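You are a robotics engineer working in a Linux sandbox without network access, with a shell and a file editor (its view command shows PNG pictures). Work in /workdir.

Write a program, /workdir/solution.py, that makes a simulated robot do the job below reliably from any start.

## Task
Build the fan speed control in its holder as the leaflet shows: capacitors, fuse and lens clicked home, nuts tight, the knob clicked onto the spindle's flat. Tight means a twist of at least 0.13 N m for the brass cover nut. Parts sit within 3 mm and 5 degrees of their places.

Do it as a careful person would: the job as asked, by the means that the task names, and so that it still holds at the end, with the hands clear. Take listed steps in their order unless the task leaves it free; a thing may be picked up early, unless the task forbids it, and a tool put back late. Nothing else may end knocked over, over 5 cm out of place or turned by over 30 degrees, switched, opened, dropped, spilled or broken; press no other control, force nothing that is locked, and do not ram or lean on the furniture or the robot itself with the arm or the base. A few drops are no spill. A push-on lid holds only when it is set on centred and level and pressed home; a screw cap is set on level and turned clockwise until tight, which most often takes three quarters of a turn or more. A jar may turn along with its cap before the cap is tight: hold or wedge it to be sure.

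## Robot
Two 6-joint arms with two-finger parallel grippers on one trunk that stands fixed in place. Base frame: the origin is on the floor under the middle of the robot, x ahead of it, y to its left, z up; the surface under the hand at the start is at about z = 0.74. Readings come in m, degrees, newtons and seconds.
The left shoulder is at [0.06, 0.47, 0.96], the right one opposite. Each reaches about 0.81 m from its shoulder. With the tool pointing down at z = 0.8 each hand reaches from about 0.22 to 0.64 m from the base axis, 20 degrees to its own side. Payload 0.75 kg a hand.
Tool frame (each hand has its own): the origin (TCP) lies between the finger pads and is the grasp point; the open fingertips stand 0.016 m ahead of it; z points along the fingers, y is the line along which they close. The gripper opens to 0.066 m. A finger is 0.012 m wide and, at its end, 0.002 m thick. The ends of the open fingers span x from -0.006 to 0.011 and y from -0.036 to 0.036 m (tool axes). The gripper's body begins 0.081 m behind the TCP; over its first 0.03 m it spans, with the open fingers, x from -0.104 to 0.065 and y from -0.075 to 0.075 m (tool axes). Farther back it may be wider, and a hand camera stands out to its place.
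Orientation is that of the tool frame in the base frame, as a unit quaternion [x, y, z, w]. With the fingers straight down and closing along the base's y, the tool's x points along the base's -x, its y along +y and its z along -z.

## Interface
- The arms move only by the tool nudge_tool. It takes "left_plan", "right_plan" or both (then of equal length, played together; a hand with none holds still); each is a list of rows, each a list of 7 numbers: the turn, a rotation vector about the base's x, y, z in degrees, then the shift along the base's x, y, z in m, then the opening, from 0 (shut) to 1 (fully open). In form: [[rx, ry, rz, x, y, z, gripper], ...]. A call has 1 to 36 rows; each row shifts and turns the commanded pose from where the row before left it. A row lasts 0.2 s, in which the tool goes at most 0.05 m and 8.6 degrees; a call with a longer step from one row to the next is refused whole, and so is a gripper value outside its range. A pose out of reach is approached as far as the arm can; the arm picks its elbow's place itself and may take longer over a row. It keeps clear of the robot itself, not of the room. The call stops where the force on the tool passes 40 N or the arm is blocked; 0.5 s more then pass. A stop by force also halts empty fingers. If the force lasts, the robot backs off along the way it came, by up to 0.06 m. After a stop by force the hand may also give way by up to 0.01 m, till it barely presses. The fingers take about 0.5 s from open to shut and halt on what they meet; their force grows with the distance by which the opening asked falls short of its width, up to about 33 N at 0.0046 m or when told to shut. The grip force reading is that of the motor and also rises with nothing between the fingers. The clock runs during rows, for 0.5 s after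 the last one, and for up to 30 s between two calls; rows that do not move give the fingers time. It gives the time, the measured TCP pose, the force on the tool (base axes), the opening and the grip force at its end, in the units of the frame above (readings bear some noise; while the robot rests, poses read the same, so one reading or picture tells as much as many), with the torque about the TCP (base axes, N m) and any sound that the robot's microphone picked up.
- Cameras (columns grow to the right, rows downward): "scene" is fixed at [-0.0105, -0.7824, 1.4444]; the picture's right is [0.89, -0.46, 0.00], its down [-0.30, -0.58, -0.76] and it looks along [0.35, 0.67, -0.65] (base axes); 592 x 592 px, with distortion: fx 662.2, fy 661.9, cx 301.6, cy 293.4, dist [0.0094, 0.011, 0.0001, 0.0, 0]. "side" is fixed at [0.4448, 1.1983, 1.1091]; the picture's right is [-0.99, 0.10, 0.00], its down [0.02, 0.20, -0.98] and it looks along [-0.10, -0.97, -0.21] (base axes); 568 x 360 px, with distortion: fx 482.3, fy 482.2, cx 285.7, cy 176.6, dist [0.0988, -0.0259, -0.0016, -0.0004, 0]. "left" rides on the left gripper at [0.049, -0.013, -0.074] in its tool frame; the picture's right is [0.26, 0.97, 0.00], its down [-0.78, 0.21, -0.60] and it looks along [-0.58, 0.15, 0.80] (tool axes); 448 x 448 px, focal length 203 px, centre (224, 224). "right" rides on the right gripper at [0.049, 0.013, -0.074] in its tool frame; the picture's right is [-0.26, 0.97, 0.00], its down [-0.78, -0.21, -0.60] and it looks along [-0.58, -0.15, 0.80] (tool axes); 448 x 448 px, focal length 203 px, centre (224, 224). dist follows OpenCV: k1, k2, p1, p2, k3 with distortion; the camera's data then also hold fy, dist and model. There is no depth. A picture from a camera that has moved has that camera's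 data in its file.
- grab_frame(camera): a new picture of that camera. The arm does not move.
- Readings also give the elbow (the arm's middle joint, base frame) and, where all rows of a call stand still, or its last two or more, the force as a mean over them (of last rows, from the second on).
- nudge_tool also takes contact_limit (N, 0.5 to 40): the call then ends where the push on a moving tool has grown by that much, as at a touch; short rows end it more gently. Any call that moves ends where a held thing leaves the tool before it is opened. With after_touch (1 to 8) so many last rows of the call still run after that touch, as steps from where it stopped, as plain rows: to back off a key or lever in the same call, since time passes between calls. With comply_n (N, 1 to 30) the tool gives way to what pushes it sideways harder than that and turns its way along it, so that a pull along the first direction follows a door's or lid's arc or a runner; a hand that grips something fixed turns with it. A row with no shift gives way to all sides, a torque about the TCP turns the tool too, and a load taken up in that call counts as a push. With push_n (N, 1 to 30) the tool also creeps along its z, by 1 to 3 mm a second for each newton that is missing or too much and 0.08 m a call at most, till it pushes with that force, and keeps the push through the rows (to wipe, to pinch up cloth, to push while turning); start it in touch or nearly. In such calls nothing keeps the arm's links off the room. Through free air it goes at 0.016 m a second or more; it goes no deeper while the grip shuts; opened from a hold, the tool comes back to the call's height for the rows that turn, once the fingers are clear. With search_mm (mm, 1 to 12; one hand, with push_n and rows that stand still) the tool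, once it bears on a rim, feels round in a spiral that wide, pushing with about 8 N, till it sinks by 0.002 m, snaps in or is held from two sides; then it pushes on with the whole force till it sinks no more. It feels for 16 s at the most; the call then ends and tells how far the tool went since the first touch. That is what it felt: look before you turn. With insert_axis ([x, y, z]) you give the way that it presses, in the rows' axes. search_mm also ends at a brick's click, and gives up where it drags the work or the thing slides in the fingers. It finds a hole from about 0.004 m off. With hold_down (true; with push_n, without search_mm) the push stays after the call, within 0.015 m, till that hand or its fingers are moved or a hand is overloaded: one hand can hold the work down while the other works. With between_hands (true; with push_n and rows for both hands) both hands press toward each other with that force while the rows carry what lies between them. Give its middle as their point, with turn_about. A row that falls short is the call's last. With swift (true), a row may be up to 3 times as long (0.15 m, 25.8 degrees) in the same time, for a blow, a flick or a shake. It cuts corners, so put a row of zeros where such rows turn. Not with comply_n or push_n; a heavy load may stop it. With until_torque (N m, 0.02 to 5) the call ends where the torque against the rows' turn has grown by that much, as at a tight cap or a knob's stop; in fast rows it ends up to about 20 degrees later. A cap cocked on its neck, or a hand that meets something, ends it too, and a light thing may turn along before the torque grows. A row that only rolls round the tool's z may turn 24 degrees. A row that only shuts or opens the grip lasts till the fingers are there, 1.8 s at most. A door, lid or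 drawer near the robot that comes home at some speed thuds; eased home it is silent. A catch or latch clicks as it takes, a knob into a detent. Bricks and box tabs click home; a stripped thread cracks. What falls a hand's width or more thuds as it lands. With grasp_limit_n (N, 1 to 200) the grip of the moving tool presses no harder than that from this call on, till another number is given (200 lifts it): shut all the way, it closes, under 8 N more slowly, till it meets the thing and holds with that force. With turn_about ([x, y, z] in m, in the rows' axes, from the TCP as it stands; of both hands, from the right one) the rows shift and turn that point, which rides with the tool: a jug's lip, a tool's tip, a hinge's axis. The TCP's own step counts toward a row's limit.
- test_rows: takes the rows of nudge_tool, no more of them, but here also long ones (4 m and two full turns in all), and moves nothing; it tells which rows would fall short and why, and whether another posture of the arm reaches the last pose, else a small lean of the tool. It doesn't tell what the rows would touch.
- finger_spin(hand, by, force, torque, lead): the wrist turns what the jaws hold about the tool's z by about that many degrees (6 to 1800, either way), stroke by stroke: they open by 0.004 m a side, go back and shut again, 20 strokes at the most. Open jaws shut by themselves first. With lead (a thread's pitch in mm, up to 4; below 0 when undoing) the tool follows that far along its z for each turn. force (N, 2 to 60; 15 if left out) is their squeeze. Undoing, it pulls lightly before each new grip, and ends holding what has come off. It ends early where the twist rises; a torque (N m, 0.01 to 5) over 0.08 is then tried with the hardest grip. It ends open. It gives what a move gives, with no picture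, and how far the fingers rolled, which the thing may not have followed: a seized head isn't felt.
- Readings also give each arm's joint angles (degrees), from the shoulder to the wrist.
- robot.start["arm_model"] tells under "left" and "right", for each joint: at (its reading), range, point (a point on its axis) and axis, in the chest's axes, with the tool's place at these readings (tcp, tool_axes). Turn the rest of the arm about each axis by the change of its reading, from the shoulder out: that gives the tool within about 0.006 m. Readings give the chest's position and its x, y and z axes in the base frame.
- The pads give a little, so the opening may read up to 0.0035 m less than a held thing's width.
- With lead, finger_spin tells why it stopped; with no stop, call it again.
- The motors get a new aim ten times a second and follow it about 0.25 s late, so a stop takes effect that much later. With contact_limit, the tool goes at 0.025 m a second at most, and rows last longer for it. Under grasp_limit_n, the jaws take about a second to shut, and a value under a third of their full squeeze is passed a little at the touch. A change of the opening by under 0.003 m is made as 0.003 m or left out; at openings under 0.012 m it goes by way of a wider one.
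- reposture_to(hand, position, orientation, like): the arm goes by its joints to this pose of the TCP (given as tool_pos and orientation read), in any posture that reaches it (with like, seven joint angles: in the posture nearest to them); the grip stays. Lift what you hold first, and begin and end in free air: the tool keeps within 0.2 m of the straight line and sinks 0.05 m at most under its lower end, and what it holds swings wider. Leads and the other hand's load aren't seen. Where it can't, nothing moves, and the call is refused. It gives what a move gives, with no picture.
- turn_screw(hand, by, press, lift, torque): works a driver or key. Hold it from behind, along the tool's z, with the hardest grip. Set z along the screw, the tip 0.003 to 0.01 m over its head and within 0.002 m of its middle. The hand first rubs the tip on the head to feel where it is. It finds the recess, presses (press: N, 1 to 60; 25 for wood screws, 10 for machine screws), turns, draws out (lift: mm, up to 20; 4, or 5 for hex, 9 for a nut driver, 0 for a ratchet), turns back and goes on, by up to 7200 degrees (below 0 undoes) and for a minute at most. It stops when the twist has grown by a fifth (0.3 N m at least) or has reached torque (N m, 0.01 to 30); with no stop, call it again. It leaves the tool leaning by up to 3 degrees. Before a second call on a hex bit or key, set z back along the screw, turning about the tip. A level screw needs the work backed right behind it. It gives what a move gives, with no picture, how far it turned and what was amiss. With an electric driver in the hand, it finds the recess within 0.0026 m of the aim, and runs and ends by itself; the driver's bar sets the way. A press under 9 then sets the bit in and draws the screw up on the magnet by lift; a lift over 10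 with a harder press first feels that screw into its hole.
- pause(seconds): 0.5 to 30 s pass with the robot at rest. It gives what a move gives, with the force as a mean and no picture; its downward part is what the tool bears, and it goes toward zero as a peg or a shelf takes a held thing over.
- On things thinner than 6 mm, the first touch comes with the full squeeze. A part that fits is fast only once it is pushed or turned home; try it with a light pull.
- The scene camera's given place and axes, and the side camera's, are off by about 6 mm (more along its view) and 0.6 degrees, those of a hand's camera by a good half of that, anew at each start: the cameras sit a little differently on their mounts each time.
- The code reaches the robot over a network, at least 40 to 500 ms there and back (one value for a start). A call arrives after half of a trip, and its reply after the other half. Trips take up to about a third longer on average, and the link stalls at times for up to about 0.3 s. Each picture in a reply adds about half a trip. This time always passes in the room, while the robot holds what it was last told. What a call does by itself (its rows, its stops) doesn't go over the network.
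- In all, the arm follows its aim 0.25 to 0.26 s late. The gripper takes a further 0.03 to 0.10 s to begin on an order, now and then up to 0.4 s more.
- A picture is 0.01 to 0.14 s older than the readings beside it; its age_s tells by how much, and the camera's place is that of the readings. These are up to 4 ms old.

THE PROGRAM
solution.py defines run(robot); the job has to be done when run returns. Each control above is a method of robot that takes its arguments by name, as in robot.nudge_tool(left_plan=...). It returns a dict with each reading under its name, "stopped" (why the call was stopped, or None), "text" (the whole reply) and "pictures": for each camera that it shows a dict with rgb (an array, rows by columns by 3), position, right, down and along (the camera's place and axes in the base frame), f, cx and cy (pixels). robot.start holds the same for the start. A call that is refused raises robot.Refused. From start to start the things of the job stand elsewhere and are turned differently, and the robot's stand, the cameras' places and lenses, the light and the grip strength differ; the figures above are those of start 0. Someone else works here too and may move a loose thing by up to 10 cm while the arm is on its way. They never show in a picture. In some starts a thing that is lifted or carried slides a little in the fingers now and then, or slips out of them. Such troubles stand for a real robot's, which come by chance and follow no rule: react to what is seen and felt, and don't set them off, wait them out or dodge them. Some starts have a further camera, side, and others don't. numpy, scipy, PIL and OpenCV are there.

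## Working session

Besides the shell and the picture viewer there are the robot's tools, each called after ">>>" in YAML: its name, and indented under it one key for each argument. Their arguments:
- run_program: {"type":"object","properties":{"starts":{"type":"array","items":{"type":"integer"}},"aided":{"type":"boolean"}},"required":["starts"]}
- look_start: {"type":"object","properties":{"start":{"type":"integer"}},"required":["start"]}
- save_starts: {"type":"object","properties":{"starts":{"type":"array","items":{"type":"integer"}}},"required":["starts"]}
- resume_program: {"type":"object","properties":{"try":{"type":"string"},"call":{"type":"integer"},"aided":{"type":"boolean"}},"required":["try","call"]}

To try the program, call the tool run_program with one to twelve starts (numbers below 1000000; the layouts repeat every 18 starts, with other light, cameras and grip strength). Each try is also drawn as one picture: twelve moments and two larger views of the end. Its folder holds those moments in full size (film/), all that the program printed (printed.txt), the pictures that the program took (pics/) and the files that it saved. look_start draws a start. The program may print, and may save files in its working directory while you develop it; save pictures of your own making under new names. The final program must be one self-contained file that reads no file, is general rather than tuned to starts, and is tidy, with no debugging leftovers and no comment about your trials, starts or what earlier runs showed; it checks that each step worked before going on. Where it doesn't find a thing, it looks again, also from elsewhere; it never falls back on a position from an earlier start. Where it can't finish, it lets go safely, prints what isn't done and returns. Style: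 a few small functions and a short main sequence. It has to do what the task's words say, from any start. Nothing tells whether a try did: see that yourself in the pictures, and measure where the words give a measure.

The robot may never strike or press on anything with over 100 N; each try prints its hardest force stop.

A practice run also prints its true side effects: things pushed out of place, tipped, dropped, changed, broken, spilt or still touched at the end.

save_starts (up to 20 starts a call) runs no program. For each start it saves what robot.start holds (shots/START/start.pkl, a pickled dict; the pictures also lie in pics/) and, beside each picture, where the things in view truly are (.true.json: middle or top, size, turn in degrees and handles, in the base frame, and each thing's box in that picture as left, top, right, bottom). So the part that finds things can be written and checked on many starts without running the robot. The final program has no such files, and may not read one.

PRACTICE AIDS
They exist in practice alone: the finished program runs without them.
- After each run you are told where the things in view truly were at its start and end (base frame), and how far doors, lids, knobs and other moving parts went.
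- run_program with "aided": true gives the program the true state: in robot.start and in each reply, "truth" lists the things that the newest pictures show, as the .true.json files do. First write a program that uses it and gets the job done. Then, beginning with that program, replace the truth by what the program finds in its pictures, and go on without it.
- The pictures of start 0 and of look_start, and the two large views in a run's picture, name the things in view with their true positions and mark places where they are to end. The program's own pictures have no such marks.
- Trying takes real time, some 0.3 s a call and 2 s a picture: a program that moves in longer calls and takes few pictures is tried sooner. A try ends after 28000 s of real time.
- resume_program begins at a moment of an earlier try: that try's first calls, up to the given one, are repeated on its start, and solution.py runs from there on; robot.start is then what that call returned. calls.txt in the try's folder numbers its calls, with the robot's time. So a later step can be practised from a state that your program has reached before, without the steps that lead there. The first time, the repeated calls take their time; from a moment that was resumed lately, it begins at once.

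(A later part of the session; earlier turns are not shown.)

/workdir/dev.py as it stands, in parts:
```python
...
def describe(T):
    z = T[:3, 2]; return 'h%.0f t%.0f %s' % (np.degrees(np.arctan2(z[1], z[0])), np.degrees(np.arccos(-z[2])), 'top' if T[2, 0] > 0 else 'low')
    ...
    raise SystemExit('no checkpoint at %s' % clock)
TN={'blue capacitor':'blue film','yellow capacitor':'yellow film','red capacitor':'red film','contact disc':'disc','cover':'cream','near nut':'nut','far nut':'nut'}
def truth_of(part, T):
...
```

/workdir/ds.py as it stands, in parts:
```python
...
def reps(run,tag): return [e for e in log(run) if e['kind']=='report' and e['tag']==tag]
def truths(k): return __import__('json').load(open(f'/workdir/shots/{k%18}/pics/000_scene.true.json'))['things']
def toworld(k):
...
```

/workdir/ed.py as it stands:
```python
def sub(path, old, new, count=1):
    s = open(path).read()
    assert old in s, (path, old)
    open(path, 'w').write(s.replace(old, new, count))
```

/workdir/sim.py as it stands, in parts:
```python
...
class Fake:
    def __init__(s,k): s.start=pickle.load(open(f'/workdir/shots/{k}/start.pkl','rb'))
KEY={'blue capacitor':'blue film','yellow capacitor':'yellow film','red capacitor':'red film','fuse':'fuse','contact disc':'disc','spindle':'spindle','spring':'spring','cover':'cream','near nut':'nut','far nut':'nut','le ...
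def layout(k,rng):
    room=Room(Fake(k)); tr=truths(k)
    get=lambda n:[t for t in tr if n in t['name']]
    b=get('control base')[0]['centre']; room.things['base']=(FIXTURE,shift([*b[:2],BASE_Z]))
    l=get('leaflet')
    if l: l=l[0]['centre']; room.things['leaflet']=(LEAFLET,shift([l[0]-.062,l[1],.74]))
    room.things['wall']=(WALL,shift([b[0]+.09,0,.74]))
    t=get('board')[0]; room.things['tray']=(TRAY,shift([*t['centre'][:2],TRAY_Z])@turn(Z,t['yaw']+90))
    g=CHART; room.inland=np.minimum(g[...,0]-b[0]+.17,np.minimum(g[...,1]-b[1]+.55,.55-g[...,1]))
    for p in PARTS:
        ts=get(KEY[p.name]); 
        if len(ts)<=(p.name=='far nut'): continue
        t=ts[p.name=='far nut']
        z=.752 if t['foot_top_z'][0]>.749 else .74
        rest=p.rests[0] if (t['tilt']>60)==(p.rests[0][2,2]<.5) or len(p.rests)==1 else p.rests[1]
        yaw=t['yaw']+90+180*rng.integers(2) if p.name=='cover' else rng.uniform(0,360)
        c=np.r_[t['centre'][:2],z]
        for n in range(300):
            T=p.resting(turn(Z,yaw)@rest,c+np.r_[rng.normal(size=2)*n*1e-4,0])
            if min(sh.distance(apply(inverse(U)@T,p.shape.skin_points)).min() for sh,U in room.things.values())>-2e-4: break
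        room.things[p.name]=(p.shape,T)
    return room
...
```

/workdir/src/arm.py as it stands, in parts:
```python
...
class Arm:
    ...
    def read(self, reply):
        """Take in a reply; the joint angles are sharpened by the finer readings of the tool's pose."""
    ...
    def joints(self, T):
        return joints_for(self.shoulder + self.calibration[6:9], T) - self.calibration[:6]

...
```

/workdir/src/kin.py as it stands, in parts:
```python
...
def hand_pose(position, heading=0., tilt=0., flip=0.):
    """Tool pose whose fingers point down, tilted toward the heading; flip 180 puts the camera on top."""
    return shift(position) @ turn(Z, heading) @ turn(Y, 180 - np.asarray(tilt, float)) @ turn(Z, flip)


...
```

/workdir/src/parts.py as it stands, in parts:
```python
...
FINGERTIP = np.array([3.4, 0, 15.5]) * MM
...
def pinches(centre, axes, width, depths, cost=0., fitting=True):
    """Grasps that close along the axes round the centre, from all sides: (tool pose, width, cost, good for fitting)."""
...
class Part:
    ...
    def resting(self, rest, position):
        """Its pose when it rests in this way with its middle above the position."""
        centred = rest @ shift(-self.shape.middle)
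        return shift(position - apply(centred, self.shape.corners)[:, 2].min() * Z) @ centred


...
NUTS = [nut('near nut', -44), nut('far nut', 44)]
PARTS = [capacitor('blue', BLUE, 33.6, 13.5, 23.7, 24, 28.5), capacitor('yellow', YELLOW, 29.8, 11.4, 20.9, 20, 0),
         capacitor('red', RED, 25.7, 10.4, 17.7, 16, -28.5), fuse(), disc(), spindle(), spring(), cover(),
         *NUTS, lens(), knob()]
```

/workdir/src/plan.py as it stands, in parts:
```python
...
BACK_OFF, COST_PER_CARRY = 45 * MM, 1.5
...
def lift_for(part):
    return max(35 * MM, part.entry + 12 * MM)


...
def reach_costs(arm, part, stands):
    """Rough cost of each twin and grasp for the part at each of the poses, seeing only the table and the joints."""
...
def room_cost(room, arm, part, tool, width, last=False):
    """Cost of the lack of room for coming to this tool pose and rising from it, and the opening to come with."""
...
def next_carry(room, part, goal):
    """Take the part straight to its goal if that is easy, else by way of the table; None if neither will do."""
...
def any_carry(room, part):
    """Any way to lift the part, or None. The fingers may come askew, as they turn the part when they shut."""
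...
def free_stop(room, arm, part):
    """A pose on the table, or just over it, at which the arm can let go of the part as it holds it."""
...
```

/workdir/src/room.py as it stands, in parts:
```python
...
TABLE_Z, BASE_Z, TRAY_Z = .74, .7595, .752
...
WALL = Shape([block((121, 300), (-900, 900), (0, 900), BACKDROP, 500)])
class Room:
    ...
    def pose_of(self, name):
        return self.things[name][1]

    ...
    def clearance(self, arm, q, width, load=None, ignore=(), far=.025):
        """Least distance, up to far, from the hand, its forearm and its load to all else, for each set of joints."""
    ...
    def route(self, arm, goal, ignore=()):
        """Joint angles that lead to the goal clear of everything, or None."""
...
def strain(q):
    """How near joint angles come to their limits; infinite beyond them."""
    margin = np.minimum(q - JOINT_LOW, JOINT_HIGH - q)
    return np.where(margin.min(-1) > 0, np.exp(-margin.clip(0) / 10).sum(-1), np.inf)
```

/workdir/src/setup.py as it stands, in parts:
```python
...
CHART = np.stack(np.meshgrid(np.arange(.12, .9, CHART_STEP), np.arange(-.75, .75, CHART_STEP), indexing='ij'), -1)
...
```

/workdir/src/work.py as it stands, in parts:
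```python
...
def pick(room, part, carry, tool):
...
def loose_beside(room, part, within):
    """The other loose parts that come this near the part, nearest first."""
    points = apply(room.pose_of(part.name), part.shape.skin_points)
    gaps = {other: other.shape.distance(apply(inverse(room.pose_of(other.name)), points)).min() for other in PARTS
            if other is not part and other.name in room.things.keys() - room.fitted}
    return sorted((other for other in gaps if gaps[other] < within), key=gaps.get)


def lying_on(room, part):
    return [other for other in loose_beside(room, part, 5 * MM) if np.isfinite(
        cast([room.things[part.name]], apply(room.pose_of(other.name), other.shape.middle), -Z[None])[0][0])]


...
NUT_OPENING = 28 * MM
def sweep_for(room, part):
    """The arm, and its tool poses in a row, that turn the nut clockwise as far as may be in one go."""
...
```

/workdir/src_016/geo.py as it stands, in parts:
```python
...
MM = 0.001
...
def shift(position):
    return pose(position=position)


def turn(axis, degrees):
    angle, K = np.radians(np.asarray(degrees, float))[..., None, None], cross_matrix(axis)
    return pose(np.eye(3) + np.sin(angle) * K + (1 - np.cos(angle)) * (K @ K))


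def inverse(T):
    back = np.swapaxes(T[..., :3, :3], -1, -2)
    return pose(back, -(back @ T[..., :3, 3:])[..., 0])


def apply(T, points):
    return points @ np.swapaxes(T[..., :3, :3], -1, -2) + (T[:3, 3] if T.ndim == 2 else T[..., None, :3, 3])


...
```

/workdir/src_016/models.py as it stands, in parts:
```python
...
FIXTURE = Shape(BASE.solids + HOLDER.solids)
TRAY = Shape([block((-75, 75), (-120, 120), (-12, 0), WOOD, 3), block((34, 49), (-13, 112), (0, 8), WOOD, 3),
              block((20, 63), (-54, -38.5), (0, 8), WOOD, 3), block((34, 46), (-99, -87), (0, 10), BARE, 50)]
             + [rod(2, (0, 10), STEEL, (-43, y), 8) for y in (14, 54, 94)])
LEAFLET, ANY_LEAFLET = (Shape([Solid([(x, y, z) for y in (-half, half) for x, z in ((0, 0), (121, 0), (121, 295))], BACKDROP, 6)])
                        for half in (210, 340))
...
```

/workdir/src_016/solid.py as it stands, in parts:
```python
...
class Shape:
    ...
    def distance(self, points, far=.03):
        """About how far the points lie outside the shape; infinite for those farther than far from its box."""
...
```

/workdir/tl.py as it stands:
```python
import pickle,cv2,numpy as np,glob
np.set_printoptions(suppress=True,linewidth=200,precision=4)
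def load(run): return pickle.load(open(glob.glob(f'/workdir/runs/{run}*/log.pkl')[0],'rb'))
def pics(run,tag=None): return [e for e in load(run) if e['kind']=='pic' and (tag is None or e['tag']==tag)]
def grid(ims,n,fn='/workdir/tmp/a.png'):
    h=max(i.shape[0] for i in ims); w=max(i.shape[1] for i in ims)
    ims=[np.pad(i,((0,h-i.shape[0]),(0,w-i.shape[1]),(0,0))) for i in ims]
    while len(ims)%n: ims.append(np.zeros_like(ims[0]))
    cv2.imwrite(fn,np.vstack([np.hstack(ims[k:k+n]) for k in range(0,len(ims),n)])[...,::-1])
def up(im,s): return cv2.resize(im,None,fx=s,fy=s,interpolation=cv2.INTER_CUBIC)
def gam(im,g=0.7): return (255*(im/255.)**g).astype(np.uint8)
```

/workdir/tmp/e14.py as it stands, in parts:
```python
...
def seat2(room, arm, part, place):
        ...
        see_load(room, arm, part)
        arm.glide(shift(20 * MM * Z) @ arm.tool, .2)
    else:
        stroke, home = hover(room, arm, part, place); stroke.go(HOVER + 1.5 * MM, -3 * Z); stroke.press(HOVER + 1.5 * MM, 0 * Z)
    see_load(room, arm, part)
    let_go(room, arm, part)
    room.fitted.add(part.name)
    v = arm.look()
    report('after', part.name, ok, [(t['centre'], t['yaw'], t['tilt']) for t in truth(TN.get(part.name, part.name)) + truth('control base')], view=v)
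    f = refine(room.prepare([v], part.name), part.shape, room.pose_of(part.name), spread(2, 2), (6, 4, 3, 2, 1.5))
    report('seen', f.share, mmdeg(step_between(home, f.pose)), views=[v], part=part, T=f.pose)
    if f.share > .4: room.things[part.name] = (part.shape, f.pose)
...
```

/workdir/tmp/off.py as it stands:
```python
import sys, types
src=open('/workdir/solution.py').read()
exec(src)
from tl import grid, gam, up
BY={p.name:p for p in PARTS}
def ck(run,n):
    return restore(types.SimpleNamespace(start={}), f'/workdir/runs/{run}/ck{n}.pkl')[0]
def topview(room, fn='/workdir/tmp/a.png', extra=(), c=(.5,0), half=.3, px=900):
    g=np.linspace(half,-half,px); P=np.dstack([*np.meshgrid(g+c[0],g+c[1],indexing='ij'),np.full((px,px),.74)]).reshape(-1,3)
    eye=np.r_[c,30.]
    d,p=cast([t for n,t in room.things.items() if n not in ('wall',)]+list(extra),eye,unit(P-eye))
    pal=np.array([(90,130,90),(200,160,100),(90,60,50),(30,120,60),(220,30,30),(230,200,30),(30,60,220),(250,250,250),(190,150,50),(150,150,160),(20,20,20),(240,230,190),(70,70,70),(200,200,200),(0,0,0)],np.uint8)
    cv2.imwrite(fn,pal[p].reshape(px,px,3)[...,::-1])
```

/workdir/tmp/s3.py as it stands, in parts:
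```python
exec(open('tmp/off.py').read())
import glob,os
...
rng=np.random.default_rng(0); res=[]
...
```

```bash
cd /workdir && cat > tmp/t3.py <<'EOF'
exec(open('tmp/off.py').read())
import glob, time, json
def report(*a, **k): pass
KEY={'blue capacitor':'blue film','yellow capacitor':'yellow film','red capacitor':'red film','fuse':'fuse','contact disc':'disc','spindle':'spindle','spring':'spring','cover':'cream','near nut':'nut','far nut':'nut','lens':'lens','knob':'knob'}
class Fake:
    def __init__(s,k): s.start=pickle.load(open(f'/workdir/shots/{k}/start.pkl','rb'))
def layout(k,rng):
    room=Room(Fake(k)); tr=json.load(open(f'/workdir/shots/{k%18}/pics/000_scene.true.json'))['things']
    get=lambda n:[t for t in tr if n in t['name']]
    b=get('control base')[0]['centre']; room.things['base']=(FIXTURE,shift([*b[:2],BASE_Z]))
    l=get('leaflet')
    if l: l=l[0]['centre']; room.things['leaflet']=(LEAFLET,shift([l[0]-.062,l[1],.74]))
    room.things['wall']=(WALL,shift([b[0]+.09,0,.74]))
    t=get('board')[0]; room.things['tray']=(TRAY,shift([*t['centre'][:2],TRAY_Z])@turn(Z,t['yaw']+90))
    g=CHART; room.inland=np.minimum(g[...,0]-b[0]+.17,np.minimum(g[...,1]-b[1]+.55,.55-g[...,1]))
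    for p in PARTS:
        ts=get(KEY[p.name])
        if len(ts)<=(p.name=='far nut'): continue
        t=ts[p.name=='far nut']
        z=.752 if t['foot_top_z'][0]>.749 else .74
        rest=p.rests[0] if (t['tilt']>60)==(p.rests[0][2,2]<.5) or len(p.rests)==1 else p.rests[1]
        yaw=t['yaw']+90+180*rng.integers(2) if p.name=='cover' else rng.uniform(0,360)
        c=np.r_[t['centre'][:2],z]
        for n in range(300):
            T=p.resting(turn(Z,yaw)@rest,c+np.r_[rng.normal(size=2)*n*1e-4,0])
            if min(sh.distance(apply(inverse(U)@T,p.shape.skin_points)).min() for sh,U in room.things.values())>-2e-4: break
        room.things[p.name]=(p.shape,T)
    return room
def go(room, arm, T):
    q=arm.joints(T); ok=room.route(arm,q) is not None; arm.q=q; return '' if ok else ' NOROUTE'
def simulate(room):
    B=room.pose_of('base'); print(B[:2,3])
    for a in room.arms: a.q=a.joints(hand_pose([.26,.42*a.sign,1.02],-15*a.sign))
    for p in PARTS:
        if p.name in room.things:
            t=time.time(); out=[]
            for n in range(5):
                riders=lying_on(room,p); q=p
                c=None if riders else next_carry(room,p,B@p.place)
                if c is None:
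                    for q in riders or [p,*loose_beside(room,p,.025)]:
                        c=any_carry(room,q)
                        if c: break
                    else: out.append('FAIL'); break
                    out.append('ASIDE '+q.name)
                a=c.arm; a.opening=max(c.opening,.045); r=go(room,a,c.pick@shift(-BACK_OFF*Z))
                a.q=a.joints(shift(lift_for(q)*Z)@c.pick); a.load=(q.shape,inverse(c.grasp)); a.width=c.width; del room.things[q.name]
                try: target=c.target if c.target is not None else free_stop(room,a,q)
                except Setback: out.append('NOSTOP'); a.load=None; break
                r+=go(room,a,shift((q.entry+.0245 if c.last else .025)*Z)@target@c.grasp)
                if c.last and n<1 and '-s' in sys.argv:
                    try: free_stop(room,a,q)
                    except Setback: r+=' nostop'
                a.load=None; a.q=a.joints(target@c.grasp@shift(-BACK_OFF*Z))
                out.append(f'{c.arm.side[0]} w{c.width*1e3:.0f}+{(c.opening-c.width)*1e3:.0f} [{describe(c.pick)}]>[{describe(target@c.grasp)}]'+(' q2=%.0f'%c.arm.joints(target@c.grasp)[2] if c.last else '')+r)
                room.things[q.name]=(q.shape,target)
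                if c.last: break
            else: out.append('FAIL')
            room.things[p.name]=(p.shape,B@p.place)
            if p in NUTS:
                try: a,tools=sweep_for(room,p); out.append('sweep %s %d %s'%(a.side[0],len(tools)*5,describe(tools[0])))
                except Setback: out.append('FAIL sweep')
            print(p.name[:8].ljust(8),'%.1fs'%(time.time()-t),' | '.join(out),flush=True)
        room.things[p.name]=(p.shape,B@p.place); room.fitted.add(p.name)
for arg in sys.argv[1:]:
    if arg[0]=='-': continue
    print('==',arg,end=' ')
    if '_' in arg:
        n=[l.split()[2] for l in open(f'runs/{arg}/printed.txt') if 'CK' in l and 'known' in l][0]
        simulate(ck(arg,n))
    else: simulate(layout(int(arg),np.random.default_rng(int(arg))))
EOF
(./py tmp/t3.py 016_start1 016_start12 016_start4 > tmp/o1.txt 2>&1 &  ./py tmp/t3.py 17 13 8 3 > tmp/o2.txt 2>&1; wait); cat tmp/o1.txt tmp/o2.txt
```

```text
== 016_start1 [0.5637 0.0305]
blue cap 5.5s r w34+20 [h-102 t22 top]>[h90 t23 top] | l w34+20 [h-90 t52 low]>[h0 t38 top] q2=56
yellow c 20.2s ASIDE yellow capacitor | l w30+20 [h-33 t7 low]>[h-30 t7 low] | ASIDE yellow capacitor | l w30+20 [h-162 t0 top]>[h-162 t0 top] | ASIDE yellow capacitor | l w30+20 [h-162 t0 top]>[h-162 t0 top] | ASIDE yellow capacitor | l w30+20 [h-162 t0 top]>[h-162 t0 top] | ASIDE yellow capacitor | l w30+20 [h-162 t0 top]>[h-162 t0 top] | FAIL
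red capa 4.3s r w26+20 [h170 t8 top]>[h-15 t8 top] | l w26+20 [h-15 t37 low]>[h0 t52 top] q2=80
fuse     3.0s r w34+13 [h-61 t30 top]>[h90 t30 top] | l w26+20 [h-90 t52 low]>[h-90 t38 top] q2=60
contact  1.8s l w56+10 [h55 t37 top]>[h-20 t38 top] q2=49
spring   3.4s ASIDE spring | r w13+22 [h68 t37 low]>[h90 t37 low] | r w13+20 [h90 t37 low]>[h15 t52 top] q2=65
cover    1.4s l w54+12 [h-3 t45 top]>[h0 t45 top] q2=37
near nut 6.9s r w18+20 [h33 t22 low]>[h-60 t23 low] | r w18+20 [h120 t30 low]>[h15 t60 top] q2=65 | sweep l 125 h15 t25 low
far nut  3.2s r w18+7 [h-53 t38 low]>[h60 t52 top] q2=39 | sweep l 55 h-15 t35 low
lens     5.7s r w16+20 [h-9 t30 top]>[h15 t30 top] | l w16+20 [h0 t30 top]>[h-60 t30 top] q2=62
knob     12.1s r w31+20 [h13 t23 top]>[h85 t22 top] | r w31+20 [h-25 t38 top]>[h20 t38 top] q2=54
== 016_start12 [ 0.575  -0.0713]
blue cap 11.8s r w34+20 [h23 t0 low]>[h135 t0 low] | r w34+20 [h-45 t45 low]>[h-0 t45 top] q2=39
yellow c 28.0s ASIDE yellow capacitor | r w30+7 [h140 t38 top]>[h120 t38 top] | ASIDE yellow capacitor | r w30+20 [h120 t23 top]>[h120 t23 top] | ASIDE yellow capacitor | r w30+20 [h120 t23 top]>[h120 t23 top] | ASIDE yellow capacitor | r w30+20 [h120 t23 top]>[h120 t23 top] | ASIDE yellow capacitor | r w30+20 [h120 t23 top]>[h120 t23 top] | FAIL
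red capa 0.3s r w26+20 [h18 t38 top]>[h-0 t52 low] q2=63
fuse     3.0s r w34+20 [h64 t24 top]>[h90 t30 top] | l w26+20 [h-90 t37 top]>[h-90 t52 low] q2=43
contact  15.1s l w56+10 [h-142 t7 top]>[h-95 t8 top] | r w56+10 [h25 t30 top]>[h70 t30 top] q2=65
spindle  0.6s r w6+20 [h-62 t30 top]>[h60 t30 top] q2=68
spring   5.7s r w13+20 [h-39 t30 top]>[h-0 t30 top] q2=64
cover    1.6s l w54+12 [h-8 t23 top]>[h-15 t23 top] | r w54+12 [h-15 t23 top]>[h-0 t23 top] q2=55
near nut 0.6s r w18+20 [h-21 t38 low]>[h-0 t52 top] q2=78 | sweep r 135 h105 t25 low
far nut  1.0s r w18+13 [h42 t30 low]>[h-0 t60 top] q2=59 | sweep r 60 h65 t35 low
lens     0.7s r w16+20 [h59 t38 top]>[h60 t38 top] q2=50
knob     0.3s r w31+20 [h42 t29 top]>[h10 t30 top] q2=68
== 016_start4 [0.4684 0.0283]
blue cap 5.3s r w34+20 [h-128 t8 top]>[h90 t8 top] | l w34+20 [h-90 t52 low]>[h0 t38 top] q2=80
yellow c 23.1s ASIDE yellow capacitor | r w30+20 [h96 t23 top]>[h90 t22 top] | ASIDE yellow capacitor | r w30+20 [h90 t30 top]>[h90 t30 top] | ASIDE yellow capacitor | r w30+20 [h90 t30 top]>[h90 t30 top] | ASIDE yellow capacitor | r w30+20 [h90 t30 top]>[h90 t30 top] | ASIDE yellow capacitor | r w30+20 [h90 t30 top]>[h90 t30 top] | FAIL
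red capa 0.5s l w26+20 [h41 t38 low]>[h0 t52 top] q2=95
fuse     3.9s r w34+20 [h38 t15 low]>[h90 t23 low] | l w34+20 [h-90 t52 low]>[h-90 t38 top] q2=89
contact  1.3s l w56+10 [h95 t22 top]>[h-20 t23 top] q2=58
spindle  0.1s r w6+20 [h-125 t30 top]>[h90 t30 top] q2=65
spring   8.1s r w13+20 [h-33 t30 top]>[h15 t30 top] q2=71
cover    0.2s l w54+12 [h55 t22 top]>[h0 t23 top] q2=46
near nut 0.5s r w18+7 [h14 t33 low]>[h90 t60 top] q2=85 | sweep l 150 h-35 t0 low
far nut  6.3s r w18+7 [h76 t33 low]>[h90 t60 top] q2=58 | sweep l 130 h20 t25 low
lens     2.4s l w16+20 [h-26 t22 top]>[h0 t23 top] q2=74
knob     1.0s r w31+20 [h162 t30 top]>[h10 t30 top] q2=67
== 17 [ 0.565 -0.07 ]
blue cap 7.5s r w34+20 [h34 t8 low]>[h-15 t8 low] | r w34+20 [h-15 t45 low]>[h-0 t45 top] q2=43
yellow c 19.2s ASIDE yellow capacitor | l w30+20 [h-2 t38 top]>[h-0 t38 top] | ASIDE yellow capacitor | l w30+20 [h-0 t30 top]>[h-0 t30 top] | ASIDE yellow capacitor | l w30+20 [h-0 t30 top]>[h-0 t30 top] | ASIDE yellow capacitor | l w30+20 [h-0 t30 top]>[h-0 t30 top] | ASIDE yellow capacitor | l w30+20 [h-0 t30 top]>[h-0 t30 top] | FAIL
red capa 0.6s r w26+13 [h94 t37 low]>[h-0 t52 top] q2=65
fuse     11.4s ASIDE fuse | r w34+13 [h-86 t0 low]>[h-90 t0 low] | ASIDE fuse | r w34+7 [h-90 t15 top]>[h-90 t15 top] | ASIDE fuse | r w34+7 [h-90 t15 top]>[h-90 t15 top] | ASIDE fuse | r w34+7 [h-90 t15 top]>[h-90 t15 top] | ASIDE fuse | r w34+7 [h-90 t15 top]>[h-90 t15 top] | FAIL
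contact  1.9s r w56+10 [h102 t22 top]>[h70 t22 top] q2=59
spindle  0.3s r w6+20 [h79 t30 top]>[h-15 t30 top] q2=56
spring   4.1s r w13+20 [h75 t30 top]>[h-0 t30 top] q2=67
cover    2.4s l w54+12 [h167 t0 top]>[h30 t0 top] | r w54+12 [h30 t38 top]>[h-0 t38 top] q2=73
near nut 0.4s r w18+20 [h-119 t30 low]>[h-0 t60 top] q2=82 | sweep r 140 h110 t25 low
far nut  13.7s r w18+13 [h-34 t23 top]>[h-60 t23 top] | r w18+20 [h120 t30 low]>[h-0 t60 top] q2=61 | sweep r 70 h70 t35 low
lens     0.7s r w16+20 [h49 t38 top]>[h60 t38 top] q2=53
knob     2.0s r w31+20 [h48 t38 top]>[h-0 t38 top] q2=73
== 13 [ 0.565 -0.02 ]
blue cap 7.7s r w34+20 [h-139 t8 top]>[h90 t8 top] | l w34+20 [h-90 t45 low]>[h-0 t45 top] q2=40
yellow c 23.3s ASIDE yellow capacitor | r w30+20 [h4 t15 top]>[h-0 t15 top] | ASIDE yellow capacitor | r w30+20 [h-0 t23 top]>[h-0 t23 top] | ASIDE yellow capacitor | r w30+20 [h-0 t23 top]>[h-0 t23 top] | ASIDE yellow capacitor | r w30+20 [h-0 t23 top]>[h-0 t23 top] | ASIDE yellow capacitor | r w30+20 [h-0 t23 top]>[h-0 t23 top] | FAIL
red capa 2.1s r w26+20 [h-49 t37 low]>[h-0 t52 top] q2=44
fuse     5.1s r w34+13 [h-95 t15 top]>[h90 t15 top] | l w34+20 [h-90 t37 top]>[h-90 t52 low] q2=53
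contact  0.6s r w56+10 [h90 t30 top]>[h60 t30 top] q2=61
spindle  0.1s r w6+20 [h132 t38 top]>[h-15 t38 top] q2=41
spring   2.1s r w13+20 [h44 t30 top]>[h15 t30 top] q2=59
cover    1.5s l w54+12 [h-142 t45 top]>[h-30 t45 top] q2=42
near nut 3.2s r w18+7 [h77 t33 low]>[h75 t60 top] q2=80 | sweep r 115 h100 t35 low
far nut  0.5s r w18+20 [h132 t37 low]>[h15 t52 top] q2=54 | FAIL sweep
lens     0.9s r w16+20 [h-40 t45 top]>[h30 t45 top] q2=48
knob     0.3s r w31+20 [h79 t30 top]>[h60 t30 top] q2=60
== 8 [ 0.465 -0.07 ]
blue cap 8.0s r w24+20 [h28 t0 top]>[h-105 t0 top] | r w34+20 [h75 t52 low]>[h-0 t38 top] q2=67
yellow c 27.1s ASIDE yellow capacitor | r w21+20 [h-76 t8 top]>[h-75 t8 top] | ASIDE yellow capacitor | r w30+13 [h-165 t15 top]>[h-165 t15 top] | ASIDE yellow capacitor | r w30+13 [h-165 t23 top]>[h-165 t23 top] | ASIDE yellow capacitor | r w30+13 [h-165 t23 top]>[h-165 t23 top] | ASIDE yellow capacitor | r w30+13 [h-165 t23 top]>[h-165 t23 top] | FAIL
red capa 0.5s r w26+20 [h-112 t37 low]>[h-0 t52 top] q2=83
fuse     7.8s r w34+20 [h82 t0 low]>[h75 t0 low] | l w34+20 [h-105 t45 low]>[h-90 t45 top] q2=75
contact  3.0s r w56+10 [h137 t15 top]>[h70 t15 top] q2=83
spindle  0.2s r w6+20 [h122 t30 top]>[h-30 t30 top] q2=73
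spring   0.6s r w13+20 [h-52 t37 low]>[h-0 t52 top] q2=100
cover    1.4s l w54+12 [h-26 t0 low]>[h-30 t0 low] | r w54+12 [h-30 t0 low]>[h-0 t0 low] q2=61
near nut 0.7s r w18+20 [h96 t30 low]>[h90 t60 top] q2=102 | sweep r 150 h120 t0 low
far nut  0.8s r w18+20 [h-128 t30 low]>[h-0 t60 top] q2=84 | sweep r 150 h115 t25 low
lens     4.1s r w16+20 [h-51 t30 top]>[h15 t30 top] q2=70
knob     2.4s r w31+20 [h-48 t23 top]>[h-10 t23 top] q2=81
== 3 [ 0.415 -0.07 ]
blue cap 17.6s r w34+7 [h-59 t30 top]>[h105 t30 top] | r w34+20 [h-75 t45 low]>[h-0 t45 top] q2=80
yellow c 30.1s ASIDE yellow capacitor | r w21+20 [h156 t0 low]>[h150 t0 low] | ASIDE yellow capacitor | r w30+13 [h150 t23 top]>[h150 t23 top] | ASIDE yellow capacitor | r w30+20 [h150 t30 top]>[h150 t30 top] | ASIDE yellow capacitor | r w30+20 [h150 t30 top]>[h150 t30 top] | ASIDE yellow capacitor | r w30+20 [h150 t30 top]>[h150 t30 top] | FAIL
red capa 12.3s r w26+20 [h-177 t15 top]>[h105 t15 top] | r w26+20 [h-75 t37 top]>[h-0 t52 low] q2=89
fuse     4.3s r w34+20 [h-144 t0 low]>[h90 t0 low] | l w26+20 [h-90 t52 low]>[h-90 t38 top] q2=84
contact  2.9s r w56+10 [h153 t8 top]>[h100 t8 top] q2=83
spindle  0.3s r w6+20 [h-67 t22 top]>[h120 t22 top] q2=83
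spring   13.5s r w13+20 [h-43 t23 top]>[h-15 t23 top] q2=89
cover    0.1s r w54+12 [h37 t38 top]>[h-0 t38 top] q2=102
near nut 21.8s r w24+13 [h113 t8 top]>[h-150 t8 top] | r w18+20 [h120 t30 low]>[h90 t60 top] q2=112 | sweep r 150 h125 t0 low
far nut  16.6s r w18+20 [h-168 t8 top]>[h-45 t8 top] | r w18+20 [h135 t30 low]>[h-0 t60 top] q2=92 | sweep r 150 h-165 t0 low
lens     5.2s r w16+20 [h-5 t15 top]>[h90 t15 top] q2=64
knob     4.5s r w31+20 [h117 t22 top]>[h130 t22 top] q2=77
```

```bash
cd /workdir && grep -h "carry yellow" runs/01[456]*/printed.txt; cat > tmp/t4.py <<'EOF'
exec(open('tmp/t3.py').read().split('for arg in')[0])
room=ck('016_start4',79); B=room.pose_of('base')
room.things['blue capacitor']=(PARTS[0].shape,B@PARTS[0].place)
p=PARTS[1]; G,W,C,F=p.grasps
print(len(G), [(round(w*1e3,1), int((W==w).sum())) for w in np.unique(W)])
for a in room.arms:
    c=reach_costs(a,p,np.array([B@p.place]))[0]
    for t,g in np.argwhere(np.isfinite(c)):
        if t or not F[g]: continue
        tool=B@p.place@p.twins[t]@G[g]
        rc=room_cost(room,a,p,tool,W[g],True)[0]
        if np.isfinite(rc) and describe(tool).split()[1] not in ('t0','t7','t8','t15'): print(a.side,W[g]*1e3,describe(tool),apply(G[g],FINGERTIP)*1e3,'%.2f %.2f %.2f'%(c[t,g],rc,C[g]))
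EOF
./py tmp/t4.py | head -80
```

```text
  469 carry yellow capacitor right 29.8 h-38 t7 top h-120 t8 top False
  548 carry yellow capacitor right 20.9 h149 t30 top h105 t60 low False
  618 carry yellow capacitor left 11.4 h-171 t45 low h-90 t45 top True
  436 carry yellow capacitor left 20.9 h56 t30 top h-0 t60 low False
  497 carry yellow capacitor left 11.4 h-80 t53 low h-90 t38 top True
  437 carry yellow capacitor right 20.9 h6 t30 top h90 t60 low False
  510 carry yellow capacitor left 11.4 h2 t38 low h-90 t52 top True
  501 carry yellow capacitor left 20.9 h56 t30 top h-0 t60 low False
  377 carry yellow capacitor right 20.9 h6 t31 top h90 t60 low False
  459 carry yellow capacitor left 11.4 h-3 t38 low h-90 t52 top True
  407 carry yellow capacitor right 29.8 h11 t1 low h-135 t0 top False
  481 carry yellow capacitor right 20.9 h-43 t30 top h90 t60 low False
  556 carry yellow capacitor left 11.4 h-2 t38 low h-91 t52 top True
  272 carry yellow capacitor left 20.9 h19 t30 top h-90 t60 low False
  344 carry yellow capacitor left 11.4 h-2 t45 low h-90 t45 top TrueTraceback (most recent call last):
  File "/workdir/tmp/t4.py", line 2, in <module>
    room=ck('016_start4',79); B=room.pose_of('base')
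  File "<string>", line 7, in ck
  File "<string>", line 1937, in restore
FileNotFoundError: [Errno 2] No such file or directory: '/workdir/runs/016_start4/ck79.pkl'
```

```bash
cd /workdir && sed -i "s/ck('016_start4',79)/ck('016_start4',78)/" tmp/t4.py; ls runs/016_start4/ck7*; cat >> tmp/t4.py <<'EOF'
for p in PARTS[:4]:
    G,W,C,F=p.grasps
    m=(np.abs(G[:,2,1])>.9)&(G[:,2,1]>0)
    print(p.name,'Z', sorted(set((int(round(np.degrees(np.arctan2(g[0,2],g[1,2])))),round(c,1)) for g,c in zip(G[m],C[m]) if g[0,2]>=0 and g[1,2]>=0)))
EOF
./py tmp/t4.py | head -80
```

```text
runs/016_start4/ck78.pkl
1016 [(np.float64(11.4), 576), (np.float64(20.9), 56), (np.float64(29.8), 384)]
right 11.4 h90 t60 low [0.  0.  7.5] 1.61 0.38 0.15
right 11.4 h90 t60 low [1.7321 0.     6.5   ] 1.63 0.62 -0.05
right 11.4 h90 t52 low [0.  0.  7.5] 1.47 0.44 0.15
right 11.4 h90 t52 low [1.5867 0.     6.2825] 1.48 0.51 -0.05
right 11.4 h90 t52 low [3.5701 0.     4.7606] 1.51 0.97 -0.30
right 11.4 h90 t45 low [0.  0.  7.5] 1.37 0.49 0.15
right 11.4 h90 t45 low [1.4142 0.     6.0858] 1.39 0.51 -0.05
right 11.4 h90 t45 low [3.182 0.    4.318] 1.42 0.69 -0.30
right 11.4 h90 t45 top [0.  0.  7.5] 0.54 0.51 0.15
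right 11.4 h90 t45 top [1.4142 0.     6.0858] 0.56 0.51 -0.05
right 11.4 h90 t45 top [3.182 0.    4.318] 0.58 1.02 -0.30
right 11.4 h90 t38 low [0.  0.  7.5] 1.39 0.51 0.15
right 11.4 h90 t38 low [1.2175 0.     5.9133] 1.42 0.61 -0.05
right 11.4 h90 t38 top [0.  0.  7.5] 0.64 0.38 0.15
right 11.4 h90 t38 top [1.2175 0.     5.9133] 0.66 0.56 -0.05
right 11.4 h90 t38 top [2.7394 0.     3.9299] 0.70 0.81 -0.30
right 11.4 h90 t30 low [0.  0.  7.5] 1.96 0.43 0.15
right 11.4 h90 t30 top [0.  0.  7.5] 1.10 0.30 0.15
right 11.4 h90 t30 top [1.     0.     5.7679] 1.16 0.51 -0.05
right 11.4 h90 t30 top [2.25   0.     3.6029] 1.24 0.78 -0.30
right 11.4 h90 t60 low [ 0.   0.  14.9] 1.57 0.22 0.45
right 11.4 h90 t60 low [ 1.7321  0.     13.9   ] 1.59 0.28 0.25
right 11.4 h90 t60 low [ 3.8971  0.     12.65  ] 1.61 0.49 0.00
right 11.4 h90 t52 low [ 0.   0.  14.9] 1.43 0.22 0.45
right 11.4 h90 t52 low [ 1.5867  0.     13.6825] 1.44 0.22 0.25
right 11.4 h90 t52 low [ 3.5701  0.     12.1606] 1.46 0.53 0.00
right 11.4 h90 t52 top [ 0.   0.  14.9] 0.51 1.18 0.45
right 11.4 h90 t45 low [ 0.   0.  14.9] 1.33 0.18 0.45
right 11.4 h90 t45 low [ 1.4142  0.     13.4858] 1.35 0.43 0.25
right 11.4 h90 t45 low [ 3.182  0.    11.718] 1.37 0.55 0.00
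right 11.4 h90 t45 top [ 0.   0.  14.9] 0.50 0.13 0.45
right 11.4 h90 t45 top [ 1.4142  0.     13.4858] 0.52 0.17 0.25
right 11.4 h90 t45 top [ 3.182  0.    11.718] 0.54 0.38 0.00
right 11.4 h90 t38 low [ 0.   0.  14.9] 1.35 0.17 0.45
right 11.4 h90 t38 low [ 1.2175  0.     13.3133] 1.38 0.22 0.25
right 11.4 h90 t38 low [ 2.7394  0.     11.3299] 1.41 0.43 0.00
right 11.4 h90 t38 top [ 0.   0.  14.9] 0.59 0.13 0.45
right 11.4 h90 t38 top [ 1.2175  0.     13.3133] 0.62 0.14 0.25
right 11.4 h90 t38 top [ 2.7394  0.     11.3299] 0.65 0.30 0.00
right 11.4 h90 t30 low [ 0.   0.  14.9] 1.90 0.16 0.45
right 11.4 h90 t30 low [ 1.      0.     13.1679] 1.98 0.17 0.25
right 11.4 h90 t30 top [ 0.   0.  14.9] 1.05 0.10 0.45
right 11.4 h90 t30 top [ 1.      0.     13.1679] 1.10 0.13 0.25
right 11.4 h90 t30 top [ 2.25    0.     11.0029] 1.18 0.16 0.00
left 29.8 h0 t30 low [0.  0.  7.5] 0.72 0.26 0.20
left 29.8 h0 t30 low [ 0.     -1.      5.7679] 0.73 0.32 0.00
left 29.8 h0 t23 low [0.  0.  7.5] 0.61 0.03 0.20
left 29.8 h0 t23 low [ 0.     -0.7654  5.6522] 0.61 0.09 0.00
left 29.8 h0 t23 top [0.  0.  7.5] 0.17 0.38 0.20
left 29.8 h0 t23 top [ 0.     -0.7654  5.6522] 0.17 0.57 0.00
left 29.8 h0 t38 low [ 0.   0.  14.9] 0.84 0.83 0.90
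left 29.8 h0 t38 low [ 0.     -1.2175 13.3133] 0.85 0.70 0.70
left 29.8 h0 t30 low [ 0.   0.  14.9] 0.72 0.02 0.90
left 29.8 h0 t30 low [ 0.     -1.     13.1679] 0.72 0.03 0.70
left 29.8 h0 t30 top [ 0.   0.  14.9] 0.14 0.57 0.90
left 29.8 h0 t30 top [ 0.     -1.     13.1679] 0.14 0.82 0.70
left 29.8 h0 t23 low [ 0.   0.  14.9] 0.60 0.01 0.90
left 29.8 h0 t23 low [ 0.     -0.7654 13.0522] 0.60 0.01 0.70
left 29.8 h0 t23 top [ 0.   0.  14.9] 0.16 0.01 0.90
left 29.8 h0 t23 top [ 0.     -0.7654 13.0522] 0.16 0.02 0.70
left 11.4 h-90 t22 top [0.  0.  7.5] 0.17 0.24 0.15
left 11.4 h-90 t22 top [-0.7654  0.      5.6522] 0.17 0.30 -0.05
left 11.4 h-90 t22 top [-1.7221  0.      3.3425] 0.17 0.57 -0.30
left 11.4 h-90 t22 low [0.  0.  7.5] 0.61 0.43 0.15
left 11.4 h-90 t22 low [-0.7654  0.      5.6522] 0.61 0.43 -0.05
left 11.4 h-90 t22 low [-1.7221  0.      3.3425] 0.62 1.11 -0.30
left 11.4 h-90 t30 top [0.  0.  7.5] 0.14 0.30 0.15
left 11.4 h-90 t30 top [-1.      0.      5.7679] 0.15 0.51 -0.05
left 11.4 h-90 t30 top [-2.25    0.      3.6029] 0.15 0.78 -0.30
left 11.4 h-90 t30 low [0.  0.  7.5] 0.72 0.43 0.15
left 11.4 h-90 t30 low [-1.      0.      5.7679] 0.73 0.61 -0.05
left 11.4 h-90 t38 top [0.  0.  7.5] 0.14 0.38 0.15
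left 11.4 h-90 t38 top [-1.2175  0.      5.9133] 0.15 0.56 -0.05
left 11.4 h-90 t38 top [-2.7394  0.      3.9299] 0.15 0.81 -0.30
left 11.4 h-90 t38 low [0.  0.  7.5] 0.85 0.51 0.15
left 11.4 h-90 t38 low [-1.2175  0.      5.9133] 0.85 0.61 -0.05
left 11.4 h-90 t45 top [0.  0.  7.5] 0.16 0.51 0.15
left 11.4 h-90 t45 top [-1.4142  0.      6.0858] 0.16 0.51 -0.05
left 11.4 h-90 t45 top [-3.182  0.     4.318] 0.17 1.02 -0.30
```

```bash
cd /workdir && ./py tmp/t4.py | tail -4 | sed 's/np.float64//g'; diff <(sed -n '/def grasps/,/def resting/p;/def capacitor/,/def disc/p' src_016/parts.py) <(sed -n '/def grasps/,/def resting/p;/def capacitor/,/def disc/p' src/parts.py); grep -A3 -h "carry yellow capacitor.* 20.9" runs/01[456]*/printed.txt | grep -E "gripped|load"
```

```text
blue capacitor Z [(0, (0.7)), (0, (0.9)), (7, (0.7)), (7, (0.9)), (15, (0.7)), (15, (0.9)), (23, (0.7)), (23, (0.9)), (30, (0.8)), (30, (0.9)), (38, (1.8)), (38, (2.1))]
yellow capacitor Z [(0, (0.7)), (0, (0.9)), (7, (0.7)), (7, (0.9)), (15, (0.7)), (15, (0.9)), (23, (1.2)), (23, (1.5)), (30, (2.2))]
red capacitor Z [(0, (1.9)), (7, (2.0))]
fuse Z [(0, (1.1)), (7, (1.1)), (15, (1.1)), (15, (1.3)), (23, (1.1)), (23, (1.4)), (30, (1.3)), (30, (1.6))]
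4,5c4,5
<         points = apply(inverse(tools), self.shape.skin_points)
<         free = HAND_BODY.distance(points).min(1) > 4 * MM
---
>         points = apply(inverse(tools), np.r_[self.shape.skin_points, self.shape.corners])
>         gaps = []
7,8c7,12
<             free &= finger.distance(points - side * (widths[:, None, None] / 2 + 2.5 * MM) * Y, 2 * MM).min(1) > MM
<         return tools[free], widths[free], costs[free], fitting[free]
---
>             opened = side * (widths[:, None, None] / 2 + 3 * MM) * Y
>             gaps += [finger.distance(points - opened, 3 * MM).min(1),
>                      self.shape.distance(apply(tools, finger.corners + opened), 3 * MM).min(1)]
>         gap = np.min(gaps, 0) / MM
>         free = (HAND_BODY.distance(points).min(1) > 4 * MM) & (gap > 1.5)
>         return tools[free], widths[free], (costs + 1.2 * (2.8 - gap).clip(0))[free], fitting[free]
12,14c16,19
<     middle, depths = (0, 0, height / 2), (0, 2, 4.5)
<     grasps = pinches(middle, [X], width, depths) + pinches(middle, [Y], depth, depths, .3)
<     grasps += pinches((0, 0, height - 6), [Y], depth, depths, .5) + pinches(middle, [Z], height, depths, .5, False)
---
>     low, high, depths = (0, 0, 7.5), (0, 0, height - 6), (0, 2)
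>     grasps = pinches(low, [X], width, depths) + pinches(high, [X], width, depths, .7)
>     grasps += pinches(low, [Y], depth, (0, 2, 4.5), -.3) + pinches(high, [Y], depth, (0, 2, 4.5))
>     grasps += pinches((0, 0, height / 2), [Z], height, depths, .7, False)
16c21
<                 [FLAT, turn(Y, 90), DOWN], grasps, 6, 25, 2, pin_lines(span))
---
>                 [FLAT, turn(Y, 90), DOWN], grasps, 6, clicks=True, stops=(0, 1), lines=pin_lines(span))
21,23c26,28
<     grasps = pinches((0, 0, 15.5), [X], 25.6, (0, 2, 4)) + pinches((0, 0, 5.5), [X], 33.7, (0, 2, 4), .2)
<     grasps += pinches((0, 0, 15), [Y], 7.6, (0, 2, 4), .3) + pinches((0, 0, 10), [Z], 20.9, (0, 2, 4), .5, False)
<     return Part('fuse', solids, at(0, 71, 7), 2, [FLAT, turn(Y, 90), DOWN], grasps, 6, 25, 2, pin_lines(22))
---
>     grasps = pinches((0, 0, 5), [X], 33.7, (0, 2)) + pinches((0, 0, 15.5), [X], 25.6, (0, 2), .8)
>     grasps += pinches((0, 0, 15.5), [Y], 7.6, (0, 2, 4)) + pinches((0, 0, 10), [Z], 20.9, (0, 2), .7, False)
>     return Part('fuse', solids, at(0, 71, 7), 2, [FLAT, turn(Y, 90), DOWN], grasps, 6, clicks=True, lines=pin_lines(22))
```

```bash
cd /workdir && python - <<'EOF'
from ed import sub
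sub('src/parts.py', "    grasps += pinches((0, 0, height / 2), [Z], height, depths, .7, False)\n",
 "    grasps += sum((pinches((off, 0, height / 2), [Z], height, depths, .7, False) for off in (-4, -2, 0, 2, 4)), [])\n")
EOF
./mk dev.py; ./py tmp/t4.py | tail -4 | sed 's/np.float64//g' | cut -c1-600; cat > tmp/t5.py <<'EOF'
exec(open('tmp/t3.py').read().split('for arg in')[0])
room=layout(13,np.random.default_rng(13)); B=room.pose_of('base')
for p in PARTS[:10]: room.things[p.name]=(p.shape,B@p.place)
part=PARTS[9]; centre = apply(room.pose_of(part.name), 18 * MM * Z); print(centre)
H=np.arange(130,-130,-10)
for arm in room.arms:
  for tilt in (25,30,35,40,45,50,55,60):
    for flip in (0,180):
        tools = hand_pose(centre, H, tilt, flip) @ shift(4 * MM * Z - FINGERTIP); q=arm.joints(tools)
        st=strain(q); cl=room.clearance(arm,q,NUT_OPENING,ignore=[part.name],far=.009)
        if np.isfinite(st).any(): print(arm.side[0],tilt,flip,' '.join('%d:%.1f/%.0f'%(h,s,c*1e3) for h,s,c in zip(H,st,cl) if np.isfinite(s)))
room=layout(17,np.random.default_rng(17)); B=room.pose_of('base')
for p in PARTS[:3]: room.things[p.name]=(p.shape,B@p.place)
p=PARTS[3]; G,W,C,F=p.grasps
for a in room.arms:
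    c=reach_costs(a,p,np.array([B@p.place]))[0]
    for t,g in np.argwhere(np.isfinite(c)):
        if t or not F[g]: continue
        tool=B@p.place@p.twins[t]@G[g]
        rc=room_cost(room,a,p,tool,W[g],True)[0]
        print(a.side,W[g]*1e3,describe(tool),apply(G[g],FINGERTIP)*1e3,'%.2f %.2f %.2f'%(c[t,g],rc,C[g]), a.joints(tool).round())
EOF
./py tmp/t5.py
```

```text
1969 solution.py
blue capacitor Z [(0, (0.7)), (0, (0.9)), (0, (1.8)), (0, (1.9)), (0, (2.0)), (7, (0.7)), (7, (0.9)), (7, (1.5)), (7, (2.0)), (7, (2.1)), (15, (0.7)), (15, (0.9)), (15, (1.3)), (15, (1.9)), (23, (0.7)), (23, (0.9)), (23, (1.0)), (23, (1.2)), (23, (1.5)), (23, (2.1)), (30, (0.7)), (30, (0.8)), (30, (0.9)), (30, (2.0)), (30, (2.2)), (38, (0.7)), (38, (0.9)), (38, (1.7)), (38, (1.8)), (38, (2.1)), (45, (0.9)), (45, (1.0)), (45, (2.0))]
yellow capacitor Z [(0, (0.7)), (0, (0.9)), (0, (1.8)), (0, (1.9)), (0, (2.0)), (7, (0.7)), (7, (0.9)), (7, (1.5)), (7, (2.0)), (7, (2.1)), (15, (0.7)), (15, (0.9)), (15, (1.3)), (15, (1.9)), (23, (1.0)), (23, (1.2)), (23, (1.5)), (23, (2.1)), (30, (0.9)), (30, (1.9)), (30, (2.0)), (30, (2.2)), (38, (1.1)), (38, (1.8)), (38, (2.1)), (45, (2.0))]
red capacitor Z [(0, (1.9)), (7, (2.0)), (30, (2.2))]
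fuse Z [(0, (1.1)), (7, (1.1)), (15, (1.1)), (15, (1.3)), (23, (1.1)), (23, (1.4)), (30, (1.3)), (30, (1.6))]
[ 0.609  -0.012   0.8153]
r 35 0 50:1.4/9 40:1.2/9 30:1.4/9
r 35 180 60:1.8/9 50:1.6/9 30:1.6/9 20:1.8/9
r 40 0 60:0.9/9 50:0.7/9 40:0.6/9 30:0.7/9 20:0.9/9
r 40 180 70:1.6/9 60:0.8/9 50:1.0/9 30:1.0/9 20:0.8/9 10:1.5/9
r 45 0 70:1.0/9 60:0.6/9 50:0.6/9 40:0.6/9 30:0.6/9 20:0.6/9 10:1.0/9
r 45 180 70:0.9/9 60:0.6/9 50:0.8/4 30:0.8/9 20:0.6/9 10:0.9/9
r 50 0 70:0.7/9 60:0.6/9 50:0.8/9 40:1.0/9 30:0.8/9 20:0.6/9 10:0.7/6
r 50 180 70:0.7/7 60:0.6/8 50:0.9/-0 30:0.9/5 20:0.6/7 10:0.7/6
r 55 0 70:0.7/8 60:0.6/8 50:1.1/9 30:1.2/8 20:0.7/5 10:0.6/2
r 55 180 70:0.6/4 60:0.6/-0 50:1.2/-3 30:1.2/-4 20:0.7/3 10:0.6/3 0:1.3/9
r 60 0 80:1.2/3 70:0.6/2 60:0.7/2 20:0.7/1 10:0.6/2 0:1.2/-2
r 60 180 80:1.2/-1 70:0.6/-0 60:0.7/-2 20:0.7/-0 10:0.6/-0 0:1.1/8
l 40 0 -40:1.4/9 -50:1.6/9
l 40 180 -30:1.6/9 -50:1.8/9
l 45 0 -20:1.3/9 -30:0.9/9 -40:0.8/9 -50:0.8/9 -60:1.1/9
l 45 180 -20:1.1/9 -30:1.0/9 -50:1.2/9 -60:1.0/9
l 50 0 -20:0.9/9 -30:0.8/9 -40:0.9/9 -50:0.8/9 -60:0.8/9 -70:1.4/9
l 50 180 -20:0.8/9 -30:0.9/4 -50:1.0/5 -60:0.8/9 -70:1.2/9
l 55 0 -10:1.2/6 -20:0.8/9 -30:1.0/8 -50:1.2/9 -60:0.8/9 -70:1.0/9
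l 55 180 -10:1.1/9 -20:0.8/6 -30:1.1/-1 -50:1.3/2 -60:0.8/9 -70:0.9/9
l 60 0 -10:1.0/-2 -20:0.8/4 -30:1.3/3 -60:0.8/4 -70:0.9/9
l 60 180 -10:1.0/5 -20:0.8/-0 -30:1.3/-2 -60:0.8/6 -70:0.9/9
right 7.6 h0 t60 low [ 0.   0.  15.5] 1.98 0.62 0.99 [ 56.  67.  49. -72.  49.  99.]
right 7.6 h0 t52 low [ 0.   0.  15.5] 1.87 0.54 0.96 [ 54.  67.  45. -58.  49.  87.]
right 7.6 h0 t52 low [ 1.5867  0.     14.2825] 1.91 0.54 1.60 [ 54.  67.  44. -58.  49.  86.]
right 7.6 h0 t52 top [ 0.   0.  15.5] 0.93 0.87 0.73 [ 55.  67.  46. -59.  49. -92.]
right 7.6 h0 t52 top [ 1.5867  0.     14.2825] 0.97 0.91 1.55 [ 55.  67.  45. -59.  49. -92.]
right 7.6 h0 t45 low [ 0.   0.  15.5] 1.97 0.42 0.40 [ 53.  68.  37. -45.  53.  74.]
right 7.6 h0 t45 low [ 1.4142  0.     14.0858] 2.04 0.54 1.57 [ 53.  69.  36. -45.  53.  74.]
right 7.6 h0 t45 top [ 0.   0.  15.5] 1.07 0.51 0.40 [  53.   68.   39.  -46.   52. -104.]
right 7.6 h0 t45 top [ 1.4142  0.     14.0858] 1.12 0.54 1.40 [  53.   68.   39.  -46.   53. -105.]
left 7.6 h0 t60 low [ 0.   0.  15.5] 1.94 0.62 0.99 [ -56.   66.   50.   72.   49. -100.]
left 7.6 h0 t52 low [ 0.   0.  15.5] 1.82 0.54 0.96 [-54.  66.  46.  59.  49. -87.]
left 7.6 h0 t52 low [ 1.5867  0.     14.2825] 1.86 0.54 1.60 [-54.  67.  45.  58.  49. -87.]
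left 7.6 h0 t52 top [ 0.   0.  15.5] 0.89 0.87 0.73 [-55.  66.  47.  59.  49.  91.]
left 7.6 h0 t52 top [ 1.5867  0.     14.2825] 0.93 0.91 1.55 [-55.  67.  46.  59.  49.  91.]
left 7.6 h0 t45 low [ 0.   0.  15.5] 1.89 0.42 0.40 [-53.  68.  38.  45.  53. -74.]
left 7.6 h0 t45 low [ 1.4142  0.     14.0858] 1.95 0.54 1.57 [-53.  68.  38.  45.  53. -74.]
left 7.6 h0 t45 top [ 0.   0.  15.5] 1.00 0.51 0.40 [-53.  67.  41.  46.  52. 104.]
left 7.6 h0 t45 top [ 1.4142  0.     14.0858] 1.05 0.54 1.40 [-53.  67.  40.  46.  52. 104.]
```

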